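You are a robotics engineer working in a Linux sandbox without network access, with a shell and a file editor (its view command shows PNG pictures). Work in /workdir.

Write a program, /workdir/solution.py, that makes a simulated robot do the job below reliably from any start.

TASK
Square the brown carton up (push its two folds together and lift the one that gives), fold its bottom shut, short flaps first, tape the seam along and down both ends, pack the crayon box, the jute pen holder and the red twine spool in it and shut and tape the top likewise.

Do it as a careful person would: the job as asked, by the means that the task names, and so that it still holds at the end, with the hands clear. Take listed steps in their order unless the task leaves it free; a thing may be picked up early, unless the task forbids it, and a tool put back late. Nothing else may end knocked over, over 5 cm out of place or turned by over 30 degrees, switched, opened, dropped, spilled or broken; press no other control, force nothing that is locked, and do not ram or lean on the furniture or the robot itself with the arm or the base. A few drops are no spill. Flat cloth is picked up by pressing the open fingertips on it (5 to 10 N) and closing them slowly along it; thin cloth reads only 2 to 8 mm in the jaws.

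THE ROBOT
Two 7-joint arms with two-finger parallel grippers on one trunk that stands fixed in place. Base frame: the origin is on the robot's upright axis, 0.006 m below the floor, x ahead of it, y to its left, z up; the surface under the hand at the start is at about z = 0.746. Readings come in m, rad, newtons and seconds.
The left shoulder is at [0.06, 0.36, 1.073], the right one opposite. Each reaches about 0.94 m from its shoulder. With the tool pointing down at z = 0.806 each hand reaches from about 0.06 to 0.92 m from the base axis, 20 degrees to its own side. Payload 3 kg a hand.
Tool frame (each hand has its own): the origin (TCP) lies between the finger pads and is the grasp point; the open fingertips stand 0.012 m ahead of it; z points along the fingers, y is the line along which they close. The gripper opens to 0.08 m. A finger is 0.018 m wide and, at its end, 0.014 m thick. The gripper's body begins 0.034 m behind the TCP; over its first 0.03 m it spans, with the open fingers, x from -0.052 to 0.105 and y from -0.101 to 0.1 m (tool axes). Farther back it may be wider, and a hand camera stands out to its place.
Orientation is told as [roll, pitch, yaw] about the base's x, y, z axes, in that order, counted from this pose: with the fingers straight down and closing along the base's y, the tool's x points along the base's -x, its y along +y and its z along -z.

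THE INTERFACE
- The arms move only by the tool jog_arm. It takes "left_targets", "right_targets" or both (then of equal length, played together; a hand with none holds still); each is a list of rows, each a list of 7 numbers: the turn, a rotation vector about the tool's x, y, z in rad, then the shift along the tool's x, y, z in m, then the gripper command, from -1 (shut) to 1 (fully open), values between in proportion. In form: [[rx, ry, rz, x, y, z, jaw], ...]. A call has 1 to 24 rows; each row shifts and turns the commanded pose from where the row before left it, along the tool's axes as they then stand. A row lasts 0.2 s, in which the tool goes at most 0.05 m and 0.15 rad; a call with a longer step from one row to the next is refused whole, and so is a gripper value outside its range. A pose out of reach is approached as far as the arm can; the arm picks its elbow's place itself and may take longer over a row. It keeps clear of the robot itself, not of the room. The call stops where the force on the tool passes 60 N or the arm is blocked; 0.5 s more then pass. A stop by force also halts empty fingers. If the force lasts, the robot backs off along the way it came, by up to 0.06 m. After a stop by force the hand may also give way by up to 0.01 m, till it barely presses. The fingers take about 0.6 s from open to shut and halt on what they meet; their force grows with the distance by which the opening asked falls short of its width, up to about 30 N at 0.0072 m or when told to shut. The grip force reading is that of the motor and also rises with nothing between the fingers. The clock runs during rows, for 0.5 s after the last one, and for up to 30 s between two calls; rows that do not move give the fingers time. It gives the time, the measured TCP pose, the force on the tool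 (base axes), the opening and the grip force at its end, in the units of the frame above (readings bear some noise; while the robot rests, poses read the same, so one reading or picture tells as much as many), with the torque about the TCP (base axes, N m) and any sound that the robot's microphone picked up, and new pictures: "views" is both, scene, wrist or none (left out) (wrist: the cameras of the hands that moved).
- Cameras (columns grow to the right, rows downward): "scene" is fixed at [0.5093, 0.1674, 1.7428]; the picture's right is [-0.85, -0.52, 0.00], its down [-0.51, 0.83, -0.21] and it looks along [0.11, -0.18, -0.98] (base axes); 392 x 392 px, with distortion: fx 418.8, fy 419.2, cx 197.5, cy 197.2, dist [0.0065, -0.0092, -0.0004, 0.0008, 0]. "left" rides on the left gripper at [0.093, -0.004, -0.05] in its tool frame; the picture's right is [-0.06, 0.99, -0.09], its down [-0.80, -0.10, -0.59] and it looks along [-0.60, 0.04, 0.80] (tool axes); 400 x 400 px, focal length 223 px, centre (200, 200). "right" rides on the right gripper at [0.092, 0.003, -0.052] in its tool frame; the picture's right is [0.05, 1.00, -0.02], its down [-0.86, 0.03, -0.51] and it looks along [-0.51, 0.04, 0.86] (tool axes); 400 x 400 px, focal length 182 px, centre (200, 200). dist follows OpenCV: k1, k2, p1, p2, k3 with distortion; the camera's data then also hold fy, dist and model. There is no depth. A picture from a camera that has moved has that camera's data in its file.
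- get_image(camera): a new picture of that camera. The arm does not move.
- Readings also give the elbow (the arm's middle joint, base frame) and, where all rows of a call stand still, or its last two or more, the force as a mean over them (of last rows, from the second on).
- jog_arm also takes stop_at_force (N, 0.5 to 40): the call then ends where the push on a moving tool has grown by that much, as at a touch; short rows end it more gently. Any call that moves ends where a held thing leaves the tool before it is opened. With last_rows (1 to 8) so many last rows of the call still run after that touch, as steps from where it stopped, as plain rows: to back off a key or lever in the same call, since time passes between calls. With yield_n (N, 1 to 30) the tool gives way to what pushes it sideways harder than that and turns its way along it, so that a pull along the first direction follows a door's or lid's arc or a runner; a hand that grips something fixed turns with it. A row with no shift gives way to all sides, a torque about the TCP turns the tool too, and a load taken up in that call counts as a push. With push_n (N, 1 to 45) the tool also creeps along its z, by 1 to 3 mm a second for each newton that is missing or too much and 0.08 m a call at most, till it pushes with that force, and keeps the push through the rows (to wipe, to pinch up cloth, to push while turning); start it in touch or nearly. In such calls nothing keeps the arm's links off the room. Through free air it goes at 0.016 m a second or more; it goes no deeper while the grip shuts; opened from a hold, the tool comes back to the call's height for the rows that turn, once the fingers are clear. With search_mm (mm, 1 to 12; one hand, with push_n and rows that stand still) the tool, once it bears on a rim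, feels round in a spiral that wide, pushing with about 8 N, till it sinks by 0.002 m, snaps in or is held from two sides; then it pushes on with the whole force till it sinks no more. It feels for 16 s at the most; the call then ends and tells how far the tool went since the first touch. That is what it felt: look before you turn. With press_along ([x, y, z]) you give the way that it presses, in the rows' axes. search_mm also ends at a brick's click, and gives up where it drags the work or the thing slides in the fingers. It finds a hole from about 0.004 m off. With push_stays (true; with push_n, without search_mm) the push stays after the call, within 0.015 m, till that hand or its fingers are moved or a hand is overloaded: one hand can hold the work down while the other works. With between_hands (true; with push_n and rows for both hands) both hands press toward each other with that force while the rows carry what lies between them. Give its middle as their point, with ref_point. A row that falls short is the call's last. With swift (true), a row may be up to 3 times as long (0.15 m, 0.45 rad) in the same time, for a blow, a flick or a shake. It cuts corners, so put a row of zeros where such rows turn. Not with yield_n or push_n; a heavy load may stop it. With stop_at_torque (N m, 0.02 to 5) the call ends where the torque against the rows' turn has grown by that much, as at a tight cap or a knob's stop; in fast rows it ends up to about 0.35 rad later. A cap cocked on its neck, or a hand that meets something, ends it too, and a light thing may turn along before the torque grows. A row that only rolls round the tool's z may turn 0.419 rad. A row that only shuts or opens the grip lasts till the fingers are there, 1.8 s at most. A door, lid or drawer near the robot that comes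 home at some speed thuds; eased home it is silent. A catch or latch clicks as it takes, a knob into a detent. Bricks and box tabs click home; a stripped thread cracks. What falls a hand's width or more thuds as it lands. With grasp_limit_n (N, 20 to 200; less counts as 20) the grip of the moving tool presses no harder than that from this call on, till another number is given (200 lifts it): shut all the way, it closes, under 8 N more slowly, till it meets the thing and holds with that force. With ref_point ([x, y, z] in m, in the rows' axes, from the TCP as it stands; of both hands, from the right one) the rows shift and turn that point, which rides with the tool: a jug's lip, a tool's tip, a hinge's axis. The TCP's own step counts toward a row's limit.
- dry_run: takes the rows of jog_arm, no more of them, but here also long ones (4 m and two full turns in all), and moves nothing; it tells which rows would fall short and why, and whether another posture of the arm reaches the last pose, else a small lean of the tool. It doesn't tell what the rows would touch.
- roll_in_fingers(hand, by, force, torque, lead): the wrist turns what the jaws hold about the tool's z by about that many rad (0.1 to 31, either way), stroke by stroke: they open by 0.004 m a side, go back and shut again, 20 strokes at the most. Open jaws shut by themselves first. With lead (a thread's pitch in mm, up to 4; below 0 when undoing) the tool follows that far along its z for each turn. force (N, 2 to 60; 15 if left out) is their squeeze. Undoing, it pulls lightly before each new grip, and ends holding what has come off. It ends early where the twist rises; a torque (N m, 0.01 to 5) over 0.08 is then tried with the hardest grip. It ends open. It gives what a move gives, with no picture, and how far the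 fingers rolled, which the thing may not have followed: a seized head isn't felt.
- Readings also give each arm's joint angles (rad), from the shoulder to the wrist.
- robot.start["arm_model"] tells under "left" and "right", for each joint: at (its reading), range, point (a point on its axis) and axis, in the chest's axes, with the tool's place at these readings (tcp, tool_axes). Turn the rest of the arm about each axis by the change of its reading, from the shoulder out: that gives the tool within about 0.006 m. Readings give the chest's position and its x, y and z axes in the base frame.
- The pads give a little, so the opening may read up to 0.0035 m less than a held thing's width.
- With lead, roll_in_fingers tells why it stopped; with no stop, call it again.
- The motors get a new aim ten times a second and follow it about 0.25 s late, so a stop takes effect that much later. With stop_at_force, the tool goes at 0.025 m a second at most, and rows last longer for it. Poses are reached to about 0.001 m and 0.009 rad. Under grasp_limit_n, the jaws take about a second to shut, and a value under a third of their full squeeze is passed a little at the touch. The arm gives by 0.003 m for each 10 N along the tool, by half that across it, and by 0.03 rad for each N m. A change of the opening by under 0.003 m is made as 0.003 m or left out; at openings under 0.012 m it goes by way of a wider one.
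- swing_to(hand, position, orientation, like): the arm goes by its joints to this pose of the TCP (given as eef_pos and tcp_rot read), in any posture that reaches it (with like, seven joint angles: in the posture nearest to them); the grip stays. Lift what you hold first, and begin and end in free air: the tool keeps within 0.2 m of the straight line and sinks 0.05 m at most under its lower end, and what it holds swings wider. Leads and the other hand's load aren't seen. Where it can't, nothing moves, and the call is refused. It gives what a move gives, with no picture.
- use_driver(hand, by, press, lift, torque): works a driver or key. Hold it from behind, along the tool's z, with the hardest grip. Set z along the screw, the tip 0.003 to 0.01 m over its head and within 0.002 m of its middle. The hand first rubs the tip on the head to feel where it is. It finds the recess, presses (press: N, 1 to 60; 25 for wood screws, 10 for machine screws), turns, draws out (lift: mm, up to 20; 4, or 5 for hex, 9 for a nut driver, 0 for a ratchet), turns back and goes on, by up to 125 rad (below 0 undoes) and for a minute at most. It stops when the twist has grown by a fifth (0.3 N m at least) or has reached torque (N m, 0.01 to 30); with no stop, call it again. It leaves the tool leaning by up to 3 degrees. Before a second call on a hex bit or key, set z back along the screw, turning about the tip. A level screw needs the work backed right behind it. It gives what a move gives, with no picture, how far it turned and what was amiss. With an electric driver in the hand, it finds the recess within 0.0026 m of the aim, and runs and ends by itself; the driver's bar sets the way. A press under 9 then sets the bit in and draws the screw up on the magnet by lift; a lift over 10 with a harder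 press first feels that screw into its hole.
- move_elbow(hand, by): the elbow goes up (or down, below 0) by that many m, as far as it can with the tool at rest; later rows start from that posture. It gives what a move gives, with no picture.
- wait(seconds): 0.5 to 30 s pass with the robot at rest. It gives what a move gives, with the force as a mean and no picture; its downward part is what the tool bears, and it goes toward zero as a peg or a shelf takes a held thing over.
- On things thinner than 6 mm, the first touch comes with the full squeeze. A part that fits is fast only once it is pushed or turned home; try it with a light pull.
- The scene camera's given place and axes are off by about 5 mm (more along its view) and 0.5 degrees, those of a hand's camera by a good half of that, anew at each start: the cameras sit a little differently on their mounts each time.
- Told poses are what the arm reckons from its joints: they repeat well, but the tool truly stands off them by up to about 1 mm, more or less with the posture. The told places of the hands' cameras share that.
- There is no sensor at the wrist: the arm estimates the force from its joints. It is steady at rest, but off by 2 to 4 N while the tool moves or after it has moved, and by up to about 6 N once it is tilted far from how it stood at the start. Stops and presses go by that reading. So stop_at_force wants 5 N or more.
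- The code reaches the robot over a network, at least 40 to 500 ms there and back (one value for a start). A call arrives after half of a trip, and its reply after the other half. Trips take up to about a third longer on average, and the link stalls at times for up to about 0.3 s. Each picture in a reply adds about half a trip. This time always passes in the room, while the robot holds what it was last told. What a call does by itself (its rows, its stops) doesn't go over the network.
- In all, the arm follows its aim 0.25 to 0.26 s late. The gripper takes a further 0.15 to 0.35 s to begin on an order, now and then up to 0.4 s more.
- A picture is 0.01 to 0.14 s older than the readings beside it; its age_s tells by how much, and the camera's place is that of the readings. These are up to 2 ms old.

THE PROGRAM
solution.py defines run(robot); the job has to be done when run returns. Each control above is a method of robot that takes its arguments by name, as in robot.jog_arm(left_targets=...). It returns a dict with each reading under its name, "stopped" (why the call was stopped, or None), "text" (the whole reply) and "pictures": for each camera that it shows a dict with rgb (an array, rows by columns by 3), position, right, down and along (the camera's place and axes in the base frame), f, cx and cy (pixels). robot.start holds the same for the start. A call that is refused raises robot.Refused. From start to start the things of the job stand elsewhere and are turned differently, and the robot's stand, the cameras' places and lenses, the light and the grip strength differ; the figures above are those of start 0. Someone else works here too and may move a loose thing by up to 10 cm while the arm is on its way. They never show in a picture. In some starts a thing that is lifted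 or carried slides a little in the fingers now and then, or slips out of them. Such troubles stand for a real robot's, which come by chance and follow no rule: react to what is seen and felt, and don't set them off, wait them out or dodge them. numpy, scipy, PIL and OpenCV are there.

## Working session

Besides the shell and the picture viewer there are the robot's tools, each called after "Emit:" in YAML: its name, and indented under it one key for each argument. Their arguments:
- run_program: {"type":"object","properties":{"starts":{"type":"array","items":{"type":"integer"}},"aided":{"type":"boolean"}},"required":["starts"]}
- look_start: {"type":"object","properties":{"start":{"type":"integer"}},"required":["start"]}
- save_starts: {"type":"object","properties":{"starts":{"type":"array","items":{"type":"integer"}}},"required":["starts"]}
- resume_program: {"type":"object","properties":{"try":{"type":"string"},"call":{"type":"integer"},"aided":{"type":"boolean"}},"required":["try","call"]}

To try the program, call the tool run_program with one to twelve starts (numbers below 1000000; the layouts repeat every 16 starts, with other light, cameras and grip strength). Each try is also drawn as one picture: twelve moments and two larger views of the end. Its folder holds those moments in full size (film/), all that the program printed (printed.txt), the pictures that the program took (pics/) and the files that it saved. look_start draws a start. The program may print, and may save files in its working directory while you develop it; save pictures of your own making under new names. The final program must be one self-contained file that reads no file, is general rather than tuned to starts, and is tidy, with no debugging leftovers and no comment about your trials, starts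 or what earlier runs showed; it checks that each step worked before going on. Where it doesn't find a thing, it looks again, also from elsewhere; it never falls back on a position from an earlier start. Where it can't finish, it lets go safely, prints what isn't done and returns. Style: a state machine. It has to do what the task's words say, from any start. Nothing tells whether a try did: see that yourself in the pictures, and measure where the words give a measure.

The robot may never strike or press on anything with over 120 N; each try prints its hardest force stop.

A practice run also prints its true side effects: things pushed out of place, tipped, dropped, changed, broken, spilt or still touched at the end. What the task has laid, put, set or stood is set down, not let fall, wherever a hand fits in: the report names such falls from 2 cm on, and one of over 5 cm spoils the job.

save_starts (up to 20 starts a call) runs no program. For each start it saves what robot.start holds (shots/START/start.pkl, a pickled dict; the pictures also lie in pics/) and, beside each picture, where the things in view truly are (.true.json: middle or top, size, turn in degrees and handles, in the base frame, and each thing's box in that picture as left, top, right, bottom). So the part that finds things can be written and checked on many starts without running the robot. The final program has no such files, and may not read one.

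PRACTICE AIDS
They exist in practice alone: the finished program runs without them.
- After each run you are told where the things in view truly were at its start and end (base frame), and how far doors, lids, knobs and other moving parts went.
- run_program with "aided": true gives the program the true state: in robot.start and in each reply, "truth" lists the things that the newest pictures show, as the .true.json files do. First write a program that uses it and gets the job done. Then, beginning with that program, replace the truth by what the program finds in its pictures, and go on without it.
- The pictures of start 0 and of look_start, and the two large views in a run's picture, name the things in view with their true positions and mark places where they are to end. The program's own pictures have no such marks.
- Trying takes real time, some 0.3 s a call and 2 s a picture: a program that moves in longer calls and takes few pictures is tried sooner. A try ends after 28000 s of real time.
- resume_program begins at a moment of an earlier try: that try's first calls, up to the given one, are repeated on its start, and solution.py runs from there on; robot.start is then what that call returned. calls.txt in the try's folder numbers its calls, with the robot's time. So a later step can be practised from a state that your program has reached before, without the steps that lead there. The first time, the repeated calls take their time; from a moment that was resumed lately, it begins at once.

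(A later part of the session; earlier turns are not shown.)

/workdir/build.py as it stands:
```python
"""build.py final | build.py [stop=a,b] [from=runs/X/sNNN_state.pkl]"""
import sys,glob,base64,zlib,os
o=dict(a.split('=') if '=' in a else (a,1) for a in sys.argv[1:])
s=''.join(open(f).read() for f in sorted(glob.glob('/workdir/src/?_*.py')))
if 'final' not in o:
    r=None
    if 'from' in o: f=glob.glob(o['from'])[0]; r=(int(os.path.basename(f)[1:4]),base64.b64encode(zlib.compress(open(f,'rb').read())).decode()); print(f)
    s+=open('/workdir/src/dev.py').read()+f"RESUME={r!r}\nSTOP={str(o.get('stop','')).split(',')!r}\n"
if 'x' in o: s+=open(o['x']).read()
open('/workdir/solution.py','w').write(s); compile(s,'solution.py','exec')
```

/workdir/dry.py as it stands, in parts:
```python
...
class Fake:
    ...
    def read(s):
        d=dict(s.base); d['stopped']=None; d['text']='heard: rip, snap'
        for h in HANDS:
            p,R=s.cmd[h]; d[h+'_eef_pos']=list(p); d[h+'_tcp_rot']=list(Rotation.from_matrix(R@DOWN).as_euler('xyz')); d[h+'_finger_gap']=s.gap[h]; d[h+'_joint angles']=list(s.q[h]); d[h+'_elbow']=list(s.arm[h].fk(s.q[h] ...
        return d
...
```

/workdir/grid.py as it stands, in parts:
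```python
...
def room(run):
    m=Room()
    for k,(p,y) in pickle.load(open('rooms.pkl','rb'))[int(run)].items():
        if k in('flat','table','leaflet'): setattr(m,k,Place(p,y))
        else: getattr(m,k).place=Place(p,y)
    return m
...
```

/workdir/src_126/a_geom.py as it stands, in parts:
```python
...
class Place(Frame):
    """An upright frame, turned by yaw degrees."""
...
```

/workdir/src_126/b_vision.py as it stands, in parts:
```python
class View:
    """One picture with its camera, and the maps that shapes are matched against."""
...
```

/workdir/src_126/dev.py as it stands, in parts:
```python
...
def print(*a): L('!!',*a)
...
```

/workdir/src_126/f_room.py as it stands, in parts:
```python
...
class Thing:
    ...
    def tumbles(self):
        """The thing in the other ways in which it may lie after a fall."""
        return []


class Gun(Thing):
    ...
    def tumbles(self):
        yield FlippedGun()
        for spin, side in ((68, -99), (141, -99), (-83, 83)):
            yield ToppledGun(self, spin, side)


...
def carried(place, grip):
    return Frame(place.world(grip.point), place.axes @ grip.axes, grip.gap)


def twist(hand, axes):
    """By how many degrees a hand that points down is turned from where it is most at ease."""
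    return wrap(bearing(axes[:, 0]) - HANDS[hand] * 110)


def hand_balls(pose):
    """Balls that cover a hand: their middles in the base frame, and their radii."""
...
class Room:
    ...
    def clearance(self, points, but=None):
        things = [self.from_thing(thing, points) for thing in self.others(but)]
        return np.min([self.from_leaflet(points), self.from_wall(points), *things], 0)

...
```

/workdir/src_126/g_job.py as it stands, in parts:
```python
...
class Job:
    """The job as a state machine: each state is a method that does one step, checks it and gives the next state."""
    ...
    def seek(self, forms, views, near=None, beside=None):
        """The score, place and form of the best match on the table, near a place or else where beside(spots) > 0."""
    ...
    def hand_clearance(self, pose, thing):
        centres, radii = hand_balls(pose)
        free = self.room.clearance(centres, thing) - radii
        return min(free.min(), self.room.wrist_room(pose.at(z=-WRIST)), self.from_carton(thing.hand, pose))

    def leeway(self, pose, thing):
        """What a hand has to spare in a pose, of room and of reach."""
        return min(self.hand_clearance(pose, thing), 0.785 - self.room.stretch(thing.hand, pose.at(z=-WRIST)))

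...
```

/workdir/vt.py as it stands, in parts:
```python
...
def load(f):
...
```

View /workdir/v/a.png

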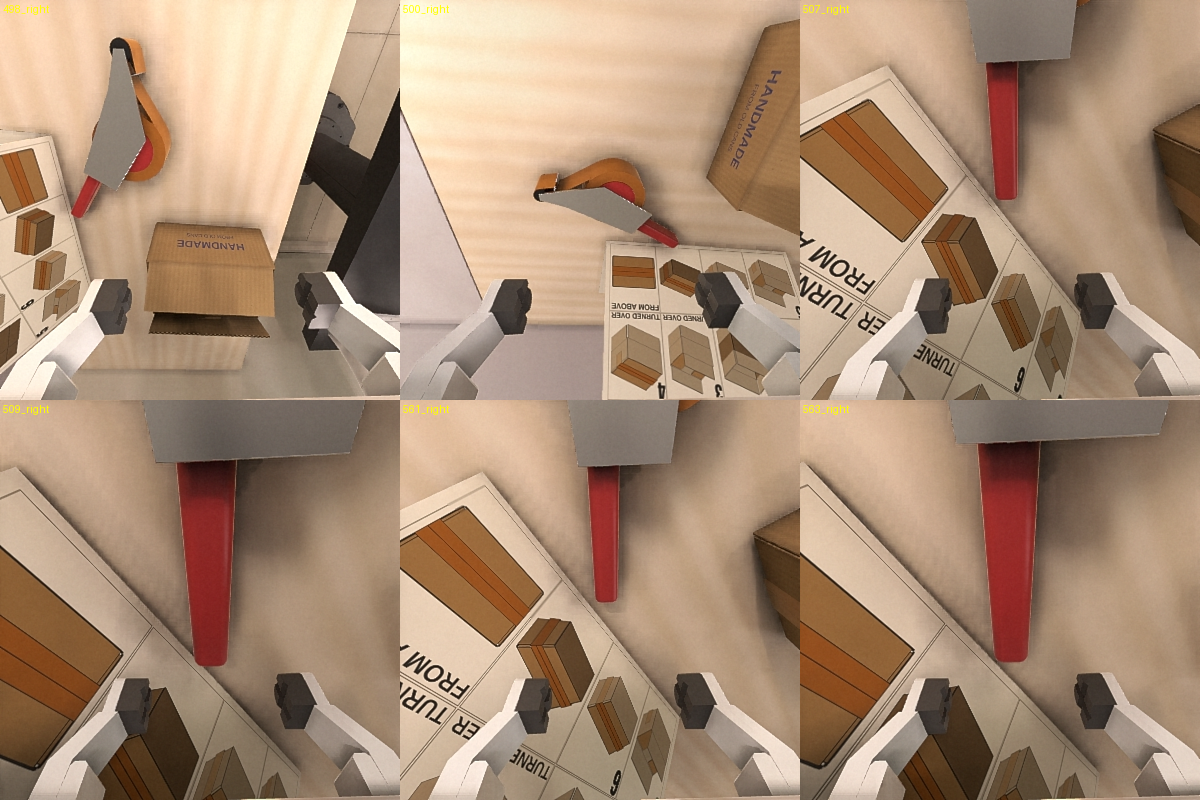

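```bash
cd /workdir && cp solution.py solution_126.py; cat gdrop.py; cat gd.sh; cat lg.sh; cat ed.py
```

```text
"""gdrop.py LAYOUT [count]: drop the gun at random poses near its carry path and dry-run the recovery"""
import sys,copy,dry
from dry import *
n=int(sys.argv[1]); N=int(sys.argv[2]) if len(sys.argv)>2 else 30
f=sorted(x for x in glob.glob('runs/*/s0[01]*_feel_table.pkl') if int(x.split('start')[1].split('/')[0])%16==n and x[5:8]>='049')
import builtins; dry.max=builtins.max; max=builtins.max; out=[]; dry.print=lambda *a,**k: out.append(' '.join(map(str,a)))
R=Fake(); j=Job(R); j.room=dry._Un(open(f[-1],'rb')).load()[1]['room']; R.job=j; j.room.backed=1; j.stand_back(); R.base={k:v for k,v in R.base.items() if k!='pictures'}; R.start=R.read(); j.hands.state=R.start
st=j.feel_table
while st.__name__!='tape': st=st()
cur={}
def hunt(j,t):
    t.place=cur.pop('place',t.place)
    list(j.look_down(t.place)); j.hands.trail.clear(); form=[t,*t.tumbles()][cur['form']]; form.place=t.place; return form
Job.hunt=hunt
sr=Job.set_right
def set_right(j,t,form): sr(j,t,form); cur['form']=0; t.place=form.place
Job.set_right=set_right
dn=Job.draw_near
def draw_near(j,f): dn(j,f); j.room.gun.place=f.place
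Job.draw_near=draw_near
pk=Job.park
def park(j,t,*a,**k): pk(j,t,*a,**k); out.append('parked'); j.room.gun.place=t.place if t.name=='tape gun' else j.room.gun.place
Job.park=park
rng=np.random.default_rng(n); j.lookouts=None; m=j.room
path=[m.gun.place.at(.08),j.carton.place.at(0,-.27),j.carton.place.at(.1,-.1)]
done=0
while done<N:
    u=rng.uniform(-.6,1.5); i=int(max(u,0)); c=path[i]+(path[i+1]-path[i])*(max(u,0)-i)+np.r_[rng.normal(0,.09,2),0]
    fi=rng.choice(5,p=[0,1,0,0,0] if len(sys.argv)>3 else [.35,.35,.15,.05,.1]); form=[m.gun,*m.gun.tumbles()][fi]; yaw=rng.uniform(-180,180)
    pts=form.shape(); pts=pts[pts[:,6]>=0][:,:3]; pl=Place(c,yaw); pl=pl.moved(*(-pts.mean(0)[:2])); W=pl.world(pts)
    if j.clearance(W,form).min()<.003 or m.from_rim(c)<.01: continue
    done+=1
    k=copy.deepcopy(j); k.lookouts=cycle([(0.36, 0.27, 1.2)]); out.clear(); k.hands.robot.worst={}; cur.update(form=fi,place=pl); k.lost=k.room.gun; s=k.recover
    for i in range(30):
        s=k.step(s)
        if s is None or s.__name__=='fold_long': break
    ok=s is not None and i<29
    if ok:
        try: k.take(k.room.gun,k.room.gun.working_grips)
        except Setback as e: ok=False; out.append('final take '+str(e))
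    w=[f'{q}={v*1000:.0f}@{x}' for q,(v,x) in k.hands.robot.worst.items() if v<(-.02 if 'sill' in q else -.013 if 'leaf' in q else -.006)]
    print(n,'form',fi,P(pl),'ok' if ok else 'FAIL '+str(out[-1:]),'parks',out.count('parked'),'setbacks',len(out)-out.count('parked'),*w,flush=True)
for n in $(seq 0 15); do (OMP_NUM_THREADS=1 python3 gdrop.py $n 20 > /tmp/gd$n.txt 2>&1) & done; wait; cat /tmp/gd*.txt | awk '{k=$3; t[k]++; if($0~/FAIL/) f[k]++} END{for(k in t) print k,t[k],f[k]}'
cat /tmp/gd*.txt | sed 's/ lwall=-143@make_way:3 lsill=-36@make_way:3//' | grep -E "FAIL|@" | sed 's/the tape gun is//; s/retrieve://; s/  */ /g; s/ parks/ p/; s/ setbacks/ s/; s/form //' | sort -k2,2 -s | cut -c1-100
# lg.sh RUN from to : log lines by call number
awk -v a=$2 -v b=$3 '{n=($1=="=="||$1==">")?$2:$1; if(n+0>0)c=n+0; if(c>=a&&c<=b)print}' /workdir/runs/$1*/log.txt | grep -v ' rest:.*g=80 *$' | sed 's/stops so far.*//; s/  */ /g; s/:[0-9]* |/ |/' | cut -c1-${4:-200}
"""tiny edit helper: ed(file,(old,new),...) ; func(file,name,text) replaces a def"""
import re
def ed(f,*pairs):
    p='/workdir/src/'+f; s=open(p).read()
    for a,b in pairs:
        assert s.count(a)==1,(s.count(a),a); s=s.replace(a,b)
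    open(p,'w').write(s)
def func(f,name,text):
    p='/workdir/src/'+f; s=open(p).read()
    ms=list(re.finditer(r'^( *)def '+name+r'\(.*\n(?:\n*\1 +.*\n)+',s,re.M)); assert len(ms)==1,(name,len(ms)); m=ms[0]
    text=text.strip('\n')
    open(p,'w').write(s[:m.start()]+(text+'\n'+s[m.end():] if text else s[m.end():].lstrip('\n')))
```

```bash
cd /workdir && sed -n 285,310p src/g_job.py; cat fake.py
```

```text
            steps = [step.moved(z=lift) for step in way]
            return min(0, *(self.hand_clearance(carried(step, grip), thing) for step in steps),
                       *(self.clearance(thing.hull(step), thing).min() - 0.012 for step in steps)) - 0.02 * lift

        self.make_way(thing.hand)
        grip = self.take(thing)
        place = place or self.parking(thing, grip)
        before, after = (twist(thing.hand, end.axes @ grip.axes) for end in (thing.place, place))
        way = [thing.place, *thing.place.way_to(Place(place.point, thing.place.yaw + after - before))]
        lift = max((0.085 if thing is self.room.gun else 0.02, 0.09, 0.15, 0.22, 0.29), key=merit)
        self.hands.one(thing.hand, *(carried(step, grip).shifted(lift * Z, 0) for step in way), step=0.025)
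        self.put(carried(way[-1], grip), way[-1])

    # Squaring the carton and turning it

    def square(self):
        """One hand backs a fold while the other pushes the opposite fold toward it and lifts it, if it gives."""
        hands, flat, side = self.hands, self.room.flat, self.room.backed
        backer, lifter = list(HANDS)[::side]
        outward = side * flat.left

        def fold(angle):
            return flat.point + outward * (FLAT_HALF - 0.04 * min(1, 1 - cos(angle)))

        def backing(angle, push, rise=0.0):
            lean = np.clip((angle - 50) / 2, 0, 22)
"""kinematic dry run of solution.py: python3 fake.py START [state.pkl]"""
import sys,pickle,numpy as np
from scipy.spatial.transform import Rotation as Rot
from kin import Arm
R0=np.diag([-1.,1,-1])
class Fake:
    class Refused(Exception): pass
    def __init__(s,n,state=None):
        st=pickle.load(open(f'shots/{n}/start.pkl','rb')); s.arm={h:Arm(st,h) for h in('left','right')}; s.base=st
        if state: st={**st,**pickle.load(open(state,'rb'))}
        s.q={h:np.array(st[h+'_joint angles']) for h in s.arm}; s.cmd={h:s.arm[h].fk(s.q[h])[:2] for h in s.arm}; s.start=s.read(); s.n=0; s.fake=True
    def read(s):
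        d=dict(s.base); d['stopped']=None; d['text']=''; d['truth']=[]
        for h in s.arm:
            p,R=s.cmd[h]; d[h+'_eef_pos']=list(p); d[h+'_tcp_rot']=list(Rot.from_matrix(R@R0).as_euler('xyz')); d[h+'_joint angles']=list(s.q[h])
        return d
    def jog_arm(s,left_targets=None,right_targets=None,**k):
        s.n+=1; o=f'{s.n:2d}'
        for h,rows in(('left',left_targets),('right',right_targets)):
            if not rows: continue
            a=s.arm[h]; w=0; m=9; sing=9; low=9
            for r in rows:
                p,R=s.cmd[h]; s.cmd[h]=(p+R@r[3:6],R@Rot.from_rotvec(r[:3]).as_matrix())
                s.q[h],e=a.ik(*s.cmd[h],s.q[h],null=0.02); w=max(w,e); q=s.q[h]; mm=np.minimum(q-a.lo,a.hi-q)
                if mm.min()<m: m=mm.min(); j=mm.argmin()+1
                sing=min(sing,abs(q[5])); low=min(low,a.fk(q)[2][3:,2].min())
            o+=f' | {h[0]} {s.cmd[h][0].round(2)} err {w*1000:.0f} marg {m:.2f}(q{j}) q6min {sing:.2f} low {low:.2f} q={q.round(1)}'
        sys.stdout.write(o+'\n'); return s.read()
    def wait(s,**k): return s.read()
    def get_image(s,**k): return s.read()
import solution
solution.run(Fake(int(sys.argv[1]),*sys.argv[2:]))
```

```bash
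cd /workdir; python3 build.py
```

```text
(no output)
```

Emit:
run_program:
  starts: [1030,1026]
  aided: true

```text
start 1030: the program ran to its end; ended at 955 s after 459 calls; force stops 0; side effects: none; picture: runs/127_start1030/film.png
truly, at the start (base frame, m): brown carton middle [0.53, 0.077, 0.734], turned -85.0 degrees; crayon box middle [0.688, 0.298, 0.743], turned 52.0 degrees; brown carton inside top [0.483, 0.073, 0.811], turned -85.0 degrees; jute pen holder middle [0.452, 0.323, 0.766], turned 172.0 degrees; red twine spool middle [0.508, 0.383, 0.753], turned 142.0 degrees; brown carton back bottom flap middle [0.452, -0.08, 0.743], turned to 0.0 degrees (shut 90.0, open 0.0); brown carton back wall middle [0.543, -0.072, 0.743], turned to 178.0 degrees (shut 90.0, open 0.0); brown carton right bottom flap middle [0.459, -0.115, 0.736], turned to -0.0 degrees (shut 90.0, open 0.0); brown carton right wall middle [0.546, -0.108, 0.736], turned to 2.0 degrees (shut 90.0, open 0.0); brown carton front bottom flap middle [0.439, 0.069, 0.734], turned to 0.0 degrees (shut 90.0, open 0.0); brown carton back top flap middle [0.634, -0.065, 0.743], turned to 0.0 degrees (shut 90.0, open 0.0); brown carton left bottom flap middle [0.44, 0.105, 0.74], turned to 0.0 degrees (shut 90.0, open 0.0); brown carton right top flap middle [0.633, -0.1, 0.736], turned to -0.0 degrees (shut 90.0, open 0.0); brown carton left wall middle [0.527, 0.112, 0.74], turned to 2.0 degrees (shut 90.0, open 0.0); brown carton front top flap middle [0.621, 0.085, 0.734], turned to 0.0 degrees (shut 90.0, open 0.0); brown carton left top flap middle [0.614, 0.119, 0.74], turned to 0.0 degrees (shut 90.0, open 0.0)
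truly, at the end (base frame, m): brown carton middle [0.514, 0.086, 0.787], turned -8.0 degrees; brown carton left top flap middle [0.434, 0.021, 0.835], turned to 91.7 degrees (shut 90.0, open 0.0); brown carton front top flap middle [0.509, 0.048, 0.84], turned to 90.4 degrees (shut 90.0, open 0.0); brown carton back top flap middle [0.505, -0.029, 0.84], turned to 90.3 degrees (shut 90.0, open 0.0); brown carton left wall middle [0.396, 0.025, 0.787], turned to 87.5 degrees (shut 90.0, open 0.0); brown carton back wall middle [0.499, -0.067, 0.787], turned to 92.5 degrees (shut 90.0, open 0.0); red tape gun middle [0.533, -0.306, 0.761], turned -36.0 degrees
truly, parts that move: brown carton back bottom flap turns from 90 (shut) to 0 (open) degrees: 0 at the start, -0.2 to 90.4 on the way, 90 at the end; brown carton back wall turns from 90 (shut) to 0 (open) degrees: 178 at the start, 86.7 to 178 on the way, 92.5 at the end; brown carton right bottom flap turns from 90 (shut) to 0 (open) degrees: -0 at the start, -0 to 172 on the way, 89.7 at the end; brown carton right wall turns from 90 (shut) to 0 (open) degrees: 2 at the start, 2 to 93.3 on the way, 87.5 at the end; brown carton front bottom flap turns from 90 (shut) to 0 (open) degrees: 0 at the start, -0.1 to 90.3 on the way, 90 at the end; brown carton back top flap turns from 90 (shut) to 0 (open) degrees: 0 at the start, -97.8 to 90.4 on the way, 90.3 at the end; brown carton left bottom flap turns from 90 (shut) to 0 (open) degrees: 0 at the start, 0 to 169.5 on the way, 89.7 at the end; brown carton right top flap turns from 90 (shut) to 0 (open) degrees: -0 at the start, -0 to 172 on the way, 92.6 at the end

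start 1026: the program ran to its end; ended at 891 s after 460 calls; force stops 0; side effects: none; picture: runs/127_start1026/film.png
truly, at the start (base frame, m): brown carton middle [0.585, -0.027, 0.739], turned -109.0 degrees; crayon box middle [0.727, 0.206, 0.749], turned -14.0 degrees; brown carton inside top [0.54, -0.012, 0.815], turned -109.0 degrees; jute pen holder middle [0.499, 0.183, 0.771], turned -106.0 degrees; red twine spool middle [0.597, 0.231, 0.759], turned -38.0 degrees; brown carton back top flap middle [0.623, -0.198, 0.748], turned to 0.0 degrees (shut 90.0, open 0.0); brown carton back wall middle [0.536, -0.169, 0.748], turned to 178.0 degrees (shut 90.0, open 0.0); brown carton back bottom flap middle [0.45, -0.14, 0.748], turned to 0.0 degrees (shut 90.0, open 0.0); red tape gun middle [0.556, -0.422, 0.766], turned -11.0 degrees; brown carton front top flap middle [0.671, -0.057, 0.739], turned to 0.0 degrees (shut 90.0, open 0.0); brown carton left top flap middle [0.679, -0.022, 0.745], turned to 0.0 degrees (shut 90.0, open 0.0); brown carton left wall middle [0.596, 0.006, 0.745], turned to 2.0 degrees (shut 90.0, open 0.0); brown carton front bottom flap middle [0.498, 0.002, 0.739], turned to 0.0 degrees (shut 90.0, open 0.0); brown carton left bottom flap middle [0.513, 0.034, 0.745], turned to 0.0 degrees (shut 90.0, open 0.0); carton leaflet middle [0.928, -0.128, 0.87], turned -97.0 degrees
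truly, at the end (base frame, m): brown carton middle [0.561, 0.082, 0.792], turned -5.0 degrees; brown carton left top flap middle [0.484, 0.014, 0.84], turned to 91.4 degrees (shut 90.0, open 0.0); brown carton front top flap middle [0.557, 0.044, 0.845], turned to 90.4 degrees (shut 90.0, open 0.0); brown carton back top flap middle [0.557, -0.033, 0.845], turned to 90.3 degrees (shut 90.0, open 0.0); brown carton left wall middle [0.446, 0.015, 0.792], turned to 87.4 degrees (shut 90.0, open 0.0); brown carton back wall middle [0.554, -0.071, 0.792], turned to 92.6 degrees (shut 90.0, open 0.0); brown carton right top flap middle [0.63, -0.002, 0.84], turned to 91.0 degrees (shut 90.0, open 0.0); brown carton right wall middle [0.669, -0.004, 0.792], turned to 87.4 degrees (shut 90.0, open 0.0); red tape gun middle [0.553, -0.421, 0.766], turned -11.0 degrees
truly, parts that move: brown carton back top flap turns from 90 (shut) to 0 (open) degrees: 0 at the start, -98.3 to 90.4 on the way, 90.3 at the end; brown carton back wall turns from 90 (shut) to 0 (open) degrees: 178 at the start, 74.7 to 178 on the way, 92.6 at the end; brown carton back bottom flap turns from 90 (shut) to 0 (open) degrees: 0 at the start, -1.6 to 90.4 on the way, 90 at the end; brown carton front top flap turns from 90 (shut) to 0 (open) degrees: 0 at the start, -96.9 to 90.4 on the way, 90.4 at the end; brown carton left top flap turns from 90 (shut) to 0 (open) degrees: 0 at the start, 0 to 172 on the way, 91.4 at the end; brown carton left wall turns from 90 (shut) to 0 (open) degrees: 2 at the start, 2 to 105.3 on the way, 87.4 at the end; brown carton front bottom flap turns from 90 (shut) to 0 (open) degrees: 0 at the start, -1.5 to 90.4 on the way, 90 at the end; brown carton left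 bottom flap turns from 90 (shut) to 0 (open) degrees: 0 at the start, 0 to 171.4 on the way, 89.7 at the end
```

```bash
cd /workdir && grep -E "^(==|!!)" runs/127_start1030/log.txt | cut -c1-150; grep choose_work runs/127_start1030/log.txt; echo; grep -E "^(!!)" runs/127_start1026/log.txt | cut -c1-150; sed -n 420,460p runs/126_start1030/calls.txt | tr '\n' ';'; ls runs/127_start1030/*.pkl | grep /s | tail -8
```

```text
== 0 survey t=0 LW=2 carton:530,77,734/-85 wall:543,-72,743/0 box:688,298,743/52 spool:508,383,753/142 holder:452,323,766/172
== 9 feel_table t=12 LW=2
== 13 make_room t=33 LW=2
== 28 make_room t=62 LW=2
== 28 slide t=62 LW=2
== 36 slide t=79 LW=2
== 41 square t=85 LW=2
== 50 stand_up t=117 LW=70
== 70 fold_short t=158 FT=1 LW=86
== 85 turn_along t=188 LB=105 RB=105 FT=1 LW=87
== 96 fold_long t=210 LB=94 RB=95 FT=1 LW=87
== 105 tape t=231 BB=46 FB=46 LB=90 RB=92 LW=87
== 161 check_tape t=361 BB=90 FB=90 LB=90 RB=92 FT=1 LW=87 wall:493,-64,861/0
== 172 tip_on_end t=380 BB=90 FB=90 LB=90 RB=92 FT=1 LW=87
== 187 set_upright t=414 BB=90 FB=90 LB=90 RB=90 FT=1 LW=87
== 202 spread t=446 BB=90 FB=90 LB=90 RB=90 FT=1 LW=88
== 210 pack t=468 BB=90 FB=90 LB=90 RB=90 BT=-50 FT=-49 LW=88 wall:494,-69,787/0
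!! pack: stopped in row 7 (left hand): the held thing left the tool; the commanded pose is now the measured one
== 223 recover t=492 BB=90 FB=90 LB=90 RB=90 BT=-50 FT=-49 LW=88
== 228 retrieve t=499 BB=90 FB=90 LB=90 RB=90 BT=-50 FT=-49 LW=88
== 237 recover t=513 BB=90 FB=90 LB=90 RB=90 BT=-50 FT=-49 LW=88
== 242 pack t=520 BB=90 FB=90 LB=90 RB=90 BT=-50 FT=-49 LW=88
!! pack: stopped in row 6 (left hand): the held thing left the tool; the commanded pose is now the measured one
== 255 recover t=546 BB=90 FB=90 LB=90 RB=90 BT=-50 FT=-49 LW=88
== 260 retrieve t=551 BB=90 FB=90 LB=90 RB=90 BT=-50 FT=-49 LW=88
== 269 recover t=565 BB=90 FB=90 LB=90 RB=90 BT=-50 FT=-49 LW=88
== 274 pack t=573 BB=90 FB=90 LB=90 RB=90 BT=-50 FT=-49 LW=88
== 296 pack t=614 BB=90 FB=90 LB=90 RB=90 BT=-50 FT=-49 LW=88
== 317 pack t=654 BB=90 FB=90 LB=90 RB=90 BT=-50 FT=-49 LW=88
== 338 pack t=690 BB=90 FB=90 LB=90 RB=90 BT=-50 FT=-49 LW=88
== 338 raise_long t=690 BB=90 FB=90 LB=90 RB=90 BT=-50 FT=-49 LW=88
== 346 turn_across t=709 BB=90 FB=90 LB=90 RB=90 FT=1 LW=88 carton:510,82,787/-8/t90
== 357 fold_short t=730 BB=90 FB=90 LB=90 RB=90 FT=1 LW=88
== 372 turn_along t=760 BB=90 FB=90 LB=90 RB=90 LT=91 RT=93 LW=87 carton:429,14,787/83/t90
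== 383 fold_long t=782 BB=90 FB=90 LB=90 RB=90 LT=91 RT=93 LW=87
== 392 tape t=803 BB=90 FB=90 LB=90 RB=90 BT=42 FT=43 LT=91 RT=93 LW=87
== 448 check_tape t=932 BB=90 FB=90 LB=90 RB=90 BT=90 FT=90 LT=92 RT=93 LW=88
== 459 tidy_up t=954 BB=90 FB=90 LB=90 RB=90 BT=90 FT=90 LT=92 RT=93 LW=88
!! Done.
== end 459 BB=90 FB=90 LB=90 RB=90 BT=90 FT=90 LT=92 RT=93 LW=88
  > 13 choose_work_place work 505,10,732/-8.0 flat 535,3,732/5.0 table 339,37,732/-4.1 leaflet 787,-65,732/-7.6

!! pack: stopped in row 6 (left hand): the held thing left the tool; the commanded pose is now the measured one
!! Done.
420 840.4 s get_image;421 840.9 s get_image;422 843.8 s jog_arm;423 844.2 s dry_run;424 847.6 s jog_arm;425 848.8 s move_elbow;426 850.4 s jog_arm;427 850.8 s get_image;428 853.0 s jog_arm;429 853.3 s get_image;430 857.1 s jog_arm;431 859.4 s jog_arm;432 859.8 s get_image;433 862.2 s jog_arm;434 867.5 s jog_arm;435 868.5 s jog_arm;436 870.3 s jog_arm;437 874.6 s jog_arm;438 875.7 s swing_to;439 876.8 s swing_to;440 877.2 s get_image;441 877.7 s get_image;442 880.4 s jog_arm;443 882.4 s jog_arm;444 884.5 s jog_arm;445 884.9 s get_image;446 888.3 s jog_arm;447 888.7 s get_image;448 891.2 s jog_arm;449 891.6 s dry_run;450 892.0 s dry_run;451 894.2 s jog_arm;452 895.4 s move_elbow;453 897.1 s jog_arm;454 897.4 s get_image;455 899.6 s jog_arm;456 900.0 s get_image;457 902.6 s jog_arm;458 904.5 s jog_arm;459 906.5 s jog_arm;460 908.3 s jog_arm;runs/127_start1030/s338_raise_long.pkl
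runs/127_start1030/s346_turn_across.pkl
runs/127_start1030/s357_fold_short.pkl
runs/127_start1030/s372_turn_along.pkl
runs/127_start1030/s383_fold_long.pkl
runs/127_start1030/s392_tape.pkl
runs/127_start1030/s448_check_tape.pkl
runs/127_start1030/s459_tidy_up.pkl
```

```bash
cd /workdir && cat dry.py | head -120
```

```text
"""dry.py RUN [v]: kinematic dry run of the real program from RUN's feel_table state; prints per-state worst IK error / clearances"""
import warnings;warnings.simplefilter('ignore')
import sys,glob,pickle,io,os,numpy as np
from kin import Arm
exec(''.join(open(f).read() for f in sorted(glob.glob('src/?_*.py'))))
np.set_printoptions(precision=2,suppress=True,linewidth=170)
class _Un(pickle.Unpickler):
    def persistent_load(s,k): return globals()[k]
P=lambda p:f'{np.int32(p.point*1000)}/{p.yaw:.0f}'
class Fake:
    class Refused(Exception): pass
    def __init__(s):
        st=pickle.load(open('shots/0/start.pkl','rb')); s.arm={h:Arm(st,h) for h in HANDS}; s.base=st
        s.q={h:np.array(st[h+'_joint angles']) for h in HANDS}; s.cmd={h:s.arm[h].fk(s.q[h])[:2] for h in HANDS}; s.gap=dict.fromkeys(HANDS,.08); s.start=s.read(); s.worst={}; s.job=None
    def read(s):
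        d=dict(s.base); d['stopped']=None; d['text']='heard: rip, snap'
        for h in HANDS:
            p,R=s.cmd[h]; d[h+'_eef_pos']=list(p); d[h+'_tcp_rot']=list(Rotation.from_matrix(R@DOWN).as_euler('xyz')); d[h+'_finger_gap']=s.gap[h]; d[h+'_joint angles']=list(s.q[h]); d[h+'_elbow']=list(s.arm[h].fk(s.q[h])[2][3])
        return d
    def balls(s,h):
        p,R,J,A=s.arm[h].fk(s.q[h]); c,r=hand_balls(Frame(p,R,s.gap[h])); w=J[5]; e=J[3]
        L=[e+(w-e)*k for k in np.linspace(0,1,6)]+[p-R[:,2]*.27]
        return np.vstack([c,L]),np.r_[r,[.07,.065,.06,.06,.06,.06,.05]]
    def note(s,k,v):
        f=sys._getframe(1)
        while not isinstance(f.f_locals.get('self'),Job) or f.f_code.co_name in('through','roll','<lambda>','<genexpr>'): f=f.f_back
        if v<s.worst.get(k,(9,))[0]: s.worst[k]=(v,f'{f.f_code.co_name}:{f.f_lineno-f.f_code.co_firstlineno}')
    def check(s):
        B={h:s.balls(h) for h in HANDS}; m=s.job.room
        s.note('arms',(np.linalg.norm(B['left'][0][:,None]-B['right'][0],axis=2)-B['left'][1][:,None]-B['right'][1]).min())
        for h,(c,r) in B.items():
            s.note(h[0]+'leaf',(m.from_leaflet(c)-r).min()-.01); s.note(h[0]+'wall',(TABLE_HALF-m.table.local(c)[:,1]-r).min())
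            _,_,J,Ax=s.arm[h].fk(s.q[h]); S=np.array([(0.075,0,.055),(0.095,-.05,.022),(.085,-.11,.022),(.052,-.18,.05)]); c5=m.table.local(J[5]-S[:,:1]*Ax[5]-S[:,1:2]*Ax[4])
            s.note(h[0]+'sill',(.54+.04*(c5[:,2]>1.13)-c5[:,1]-S[:,2]).min())
            s.note(h[0]+'body',(np.linalg.norm(c[:-4,:2],axis=1)-r[:-4]).min()-.07)
            q=s.q[h]; a=s.arm[h]; mm=np.minimum(q-a.lo,a.hi-q); s.note(f'{h[0]}q{mm.argmin()+1}',(mm.min()-.05)/10)
    def jog_arm(s,left_targets=None,right_targets=None,**k):
        for i in range(len(left_targets or right_targets)):
            for h,rows in(('left',left_targets),('right',right_targets)):
                if not rows: continue
                r=rows[i]; p,R=s.cmd[h]; s.cmd[h]=(p+R@r[3:6],R@Rotation.from_rotvec(r[:3]).as_matrix()); s.gap[h]=(r[6]+1)*.04
                s.q[h],e=s.arm[h].ik(*s.cmd[h],s.q[h],null=0.02); s.note(h[0]+'IK',.002-e)
            s.check()
        d=s.read()
        if k.get('stop_at_force')==6: d['stopped']='as much as was asked'; d[h+'_eef_pos'][2]=d['left_eef_pos'][2]*0+d[h+'_eef_pos'][2]
        return d
    def dry_run(s,**k):
        (h,rows),=k.items(); h=h[:-8]; q=s.q[h]; p,R=s.cmd[h]
        for r in rows:
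            p,R=p+R@r[3:6],R@Rotation.from_rotvec(r[:3]).as_matrix(); q,e=s.arm[h].follow(q,p,R,.02)
            if e>.004: return {'text':'fall short'}
        return {'text':''}
    def swing_to(s,hand,position,orientation,like):
        R=Rotation.from_euler('xyz',orientation).as_matrix()@DOWN; a=s.arm[hand]; q=s.q[hand]; nom=a.nom; a.nom=np.array(like)
        q,e=a.follow(q,np.array(position),R)
        for _ in range(12): q,e=a.ik(np.array(position),R,q,null=.3)
        a.nom=nom
        if e>.003: raise s.Refused
        s.q[hand]=q; s.cmd[hand]=(np.array(position),R); return s.read()
    def move_elbow(s,hand,by):
        a=s.arm[hand]; q=s.q[hand]; nom=a.nom
        for _ in range(8):
            c=[]
            for d in(-1,1):
                a.nom=q+np.array([d,0,-d,0,0,0,0]); c.append(a.ik(*s.cmd[hand],q,null=.04)[0])
            q=max(c,key=lambda q:a.fk(q)[2][3][2])
        a.nom=nom; s.q[hand]=q; return s.read()
def see_flat(j): j.rest(j.flat_lookout() if hasattr(j,'flat_lookout') else Place(j.room.flat.point,j.room.flat.yaw/2),0.3); return 0
def mock():
    Job.see_thing=lambda *a:True; Job.lost_hold=lambda j:False
    globals()['search']=lambda v,sh,pl,*a,**k:[(1,pl)]
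    Carton.fitted=lambda c,v:(1,c); Carton.tape_contrast=lambda c,v:np.ones(15)
    Hands.view=lambda *a:type("V",(),{"red_share":lambda s:1})()
    def grip(h,hand,gap,**o):
        h.one(hand,h.aim[hand].shifted(0,gap)); return sys._getframe(1).f_locals.get('thing',Gun).width if 'thing' in sys._getframe(1).f_locals else .003
    Hands.grip=grip
    def pr(j,end,z,pitch): j.roll((end*.132,z,pitch),(end*.118,z,pitch)); return end*.118
    Job.press_roller=pr; Room.set_height=lambda *a:None
def go(run,work=None,verbose=True):
    f=sorted(x for x in glob.glob('runs/*/s0[01]*_feel_table.pkl') if int(x.split('start')[1].split('/')[0])%16==int(run) and x[5:8]>='049')
    R=Fake(); j=Job(R)
    if f: j.room=_Un(open(f[-1],'rb')).load()[1]['room']
    else:
        for k,(p,y) in pickle.load(open('rooms.pkl','rb'))[int(run)].items():
            if k in('flat','table','leaflet'): setattr(j.room,k,Place(p,y))
            else: getattr(j.room,k).place=Place(p,y)
    R.job=j; m=j.room; m.backed=1; j.stand_back()
    print('\n#',run,end='')
    if 0: print(run,'table',P(m.table),'flat',P(m.flat),'leaf',P(m.leaflet),*[P(t.place) for t in m.loose])
    if work: m.choose_work_place=lambda:setattr(m,'work',Place((*work[:2],m.table.point[2]),work[2]))
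    st=j.feel_table; tot=0
    for _ in range(30):
        R.worst={}; n=st.__name__; was=[t.place for t in(m.gun,m.holder,m.spool,m.box)]
        try: st=st()
        except Setback as e: print('  !!',n,e); break
        bad=[f'{k}={v*1000:.0f}@{w}' for k,(v,w) in R.worst.items() if v<0]; tot+=sum(min(v,0) for v,w in R.worst.values())
        if n=='feel_table': bad.append('work '+P(m.work))
        if n=='make_room': bad+=[t.name.split()[1]+P(t.place) for t,w in zip((m.gun,m.holder,m.spool,m.box),was) if t.place is not w]
        if bad and verbose: print('  ',n,*bad,end=';')
        if st is None: break
    return j
mock()
_m=max
def max(*a,**k):
    r=_m(*a,**k)
    if getattr(k.get("key"),"__name__","")=="merit": print(" lift",r,end="")
    return r
if __name__=='__main__':
    for r in sys.argv[1].split(','): go(r,*map(eval,sys.argv[2:]))
```

```bash
cd /workdir && grep -h "met something" runs/*/log.txt runs/*/printed.txt | sed 's/^!! //' | sort | uniq -c; cat > t7.py <<'E'
import glob,pickle,json,numpy as np
from PIL import Image
exec(''.join(open(f).read() for f in sorted(glob.glob('src/?_*.py'))))
class _Un(pickle.Unpickler):
    def persistent_load(s,k): return globals()[k]
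name,d,hd=_Un(open('runs/127_start1030/s392_tape.pkl','rb')).load()
j=Job.__new__(Job); j.__dict__.update(d)
def pic(k):
    p=json.load(open(f'runs/126_start1030/pics/{k}.json')); p['rgb']=np.array(Image.open(f'runs/126_start1030/pics/{k}.png').convert('RGB')); return View(p)
vs=[pic('498_right'),pic('500_right')]
sc,pl,form=j.seek([j.room.gun,*j.room.gun.tumbles()],vs,near=Place((.64,-.24,j.room.table.point[2])))
print(sc,pl.point,pl.yaw,form); form.place=pl
for kind in('grips','far_grips','presses'):
    for g in getattr(form,kind)():
        p=carried(pl,g); c,r=hand_balls(p); f=j.room.clearance(c,form)-r
        print(kind,g.point.round(3),g.axes[:,2].round(2),'clear %.3f'%j.hand_clearance(p,form),'ball',f.argmin(),'%.3f'%f.min(),'leeway %.3f'%j.leeway(p,form),'twist %.0f'%twist('right',p.axes))
E
python3 t7.py
```

```text
      4 make_room: the fingers met something on the way down to the crayon box
      5 retrieve: the fingers met something on the way down to the tape gun
      1 retrieve: the fingers met something on the way down to the twine spool
0.42130294017517156 [ 0.68189478 -0.21637044  0.7321    ] -127.96875 <__main__.FlippedGun object at 0x7f1973635940>
grips [-0.088  0.     0.023] [-0. -0. -1.] clear -0.010 ball 12 -0.010 leeway -0.010 twist 162
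grips [-0.088  0.     0.023] [-0. -0. -1.] clear -0.010 ball 0 -0.010 leeway -0.010 twist -18
far_grips [-0.02   0.     0.033] [ 0.  0. -1.] clear 0.025 ball 12 0.025 leeway 0.025 twist 162
far_grips [-0.02   0.     0.033] [-0.   -0.47 -0.88] clear -0.010 ball 12 -0.010 leeway -0.010 twist 162
far_grips [-0.02   0.     0.033] [-0.    0.47 -0.88] clear 0.021 ball 16 0.054 leeway 0.021 twist 162
far_grips [-0.095  0.     0.033] [-0.   -0.47 -0.88] clear -0.043 ball 12 -0.043 leeway -0.043 twist 162
far_grips [-0.095  0.     0.033] [-0.    0.47 -0.88] clear -0.013 ball 16 0.021 leeway -0.013 twist 162
far_grips [-0.095  0.     0.033] [ 0.47 -0.   -0.88] clear -0.023 ball 12 -0.023 leeway -0.023 twist 162
far_grips [-0.02   0.     0.033] [ 0.  0. -1.] clear 0.025 ball 0 0.025 leeway 0.025 twist -18
far_grips [-0.02   0.     0.033] [-0.   -0.47 -0.88] clear -0.010 ball 0 -0.010 leeway -0.010 twist -18
far_grips [-0.02   0.     0.033] [-0.    0.47 -0.88] clear 0.021 ball 14 0.054 leeway 0.021 twist -18
far_grips [-0.095  0.     0.033] [-0.   -0.47 -0.88] clear -0.043 ball 0 -0.043 leeway -0.043 twist -18
far_grips [-0.095  0.     0.033] [-0.    0.47 -0.88] clear -0.013 ball 14 0.021 leeway -0.013 twist -18
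far_grips [-0.095  0.     0.033] [ 0.47 -0.   -0.88] clear -0.023 ball 0 -0.023 leeway -0.023 twist -18
presses [0.085 0.    0.072] [-0.71  0.   -0.71] clear 0.099 ball 12 0.099 leeway 0.099 twist 162
presses [0.085 0.002 0.072] [-0.68 -0.18 -0.71] clear 0.082 ball 12 0.082 leeway 0.082 twist 177
presses [0.084 0.004 0.072] [-0.61 -0.35 -0.71] clear 0.069 ball 12 0.069 leeway 0.069 twist -168
presses [0.083 0.006 0.072] [-0.5  -0.5  -0.71] clear 0.060 ball 12 0.060 leeway 0.060 twist -153
presses [0.081 0.007 0.072] [-0.35 -0.61 -0.71] clear 0.057 ball 12 0.057 leeway 0.057 twist -138
presses [0.079 0.008 0.072] [-0.18 -0.68 -0.71] clear 0.057 ball 13 0.057 leeway 0.057 twist -123
presses [0.077 0.008 0.072] [-0.   -0.71 -0.71] clear 0.048 ball 21 0.048 leeway 0.048 twist -108
presses [0.075 0.008 0.072] [ 0.18 -0.68 -0.71] clear 0.028 ball 21 0.028 leeway 0.028 twist -93
presses [0.073 0.007 0.072] [ 0.35 -0.61 -0.71] clear 0.023 ball 21 0.023 leeway 0.023 twist -78
presses [0.071 0.006 0.072] [ 0.5  -0.5  -0.71] clear 0.027 ball 21 0.027 leeway 0.027 twist -63
presses [0.07  0.004 0.072] [ 0.61 -0.35 -0.71] clear 0.041 ball 21 0.041 leeway 0.041 twist -48
presses [0.069 0.002 0.072] [ 0.68 -0.18 -0.71] clear 0.057 ball 1 0.057 leeway 0.053 twist -33
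presses [0.069 0.    0.072] [ 0.71 -0.   -0.71] clear 0.040 ball 0 0.057 leeway 0.040 twist -18
presses [ 0.069 -0.002  0.072] [ 0.68  0.18 -0.71] clear 0.028 ball 0 0.060 leeway 0.028 twist -3
presses [ 0.07  -0.004  0.072] [ 0.61  0.35 -0.71] clear 0.028 ball 0 0.069 leeway 0.028 twist 12
presses [ 0.071 -0.006  0.072] [ 0.5   0.5  -0.71] clear 0.036 ball 0 0.082 leeway 0.036 twist 27
presses [ 0.073 -0.007  0.072] [ 0.35  0.61 -0.71] clear 0.051 ball 0 0.099 leeway 0.051 twist 42
presses [ 0.075 -0.008  0.072] [ 0.18  0.68 -0.71] clear 0.074 ball 0 0.118 leeway 0.074 twist 57
presses [ 0.077 -0.008  0.072] [ 0.    0.71 -0.71] clear 0.066 ball 14 0.129 leeway 0.066 twist 72
presses [ 0.079 -0.008  0.072] [-0.18  0.68 -0.71] clear 0.070 ball 14 0.133 leeway 0.070 twist 87
presses [ 0.081 -0.007  0.072] [-0.35  0.61 -0.71] clear 0.082 ball 14 0.137 leeway 0.082 twist 102
presses [ 0.083 -0.006  0.072] [-0.5   0.5  -0.71] clear 0.097 ball 16 0.133 leeway 0.097 twist 117
presses [ 0.084 -0.004  0.072] [-0.61  0.35 -0.71] clear 0.117 ball 16 0.129 leeway 0.117 twist 132
presses [ 0.085 -0.002  0.072] [-0.68  0.18 -0.71] clear 0.119 ball 12 0.119 leeway 0.119 twist 147/workdir/t7.py:6: DeprecationWarning: Pickle, copy, and deepcopy support will be removed from itertools in Python 3.14.
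  name,d,hd=_Un(open('runs/127_start1030/s392_tape.pkl','rb')).load()
```

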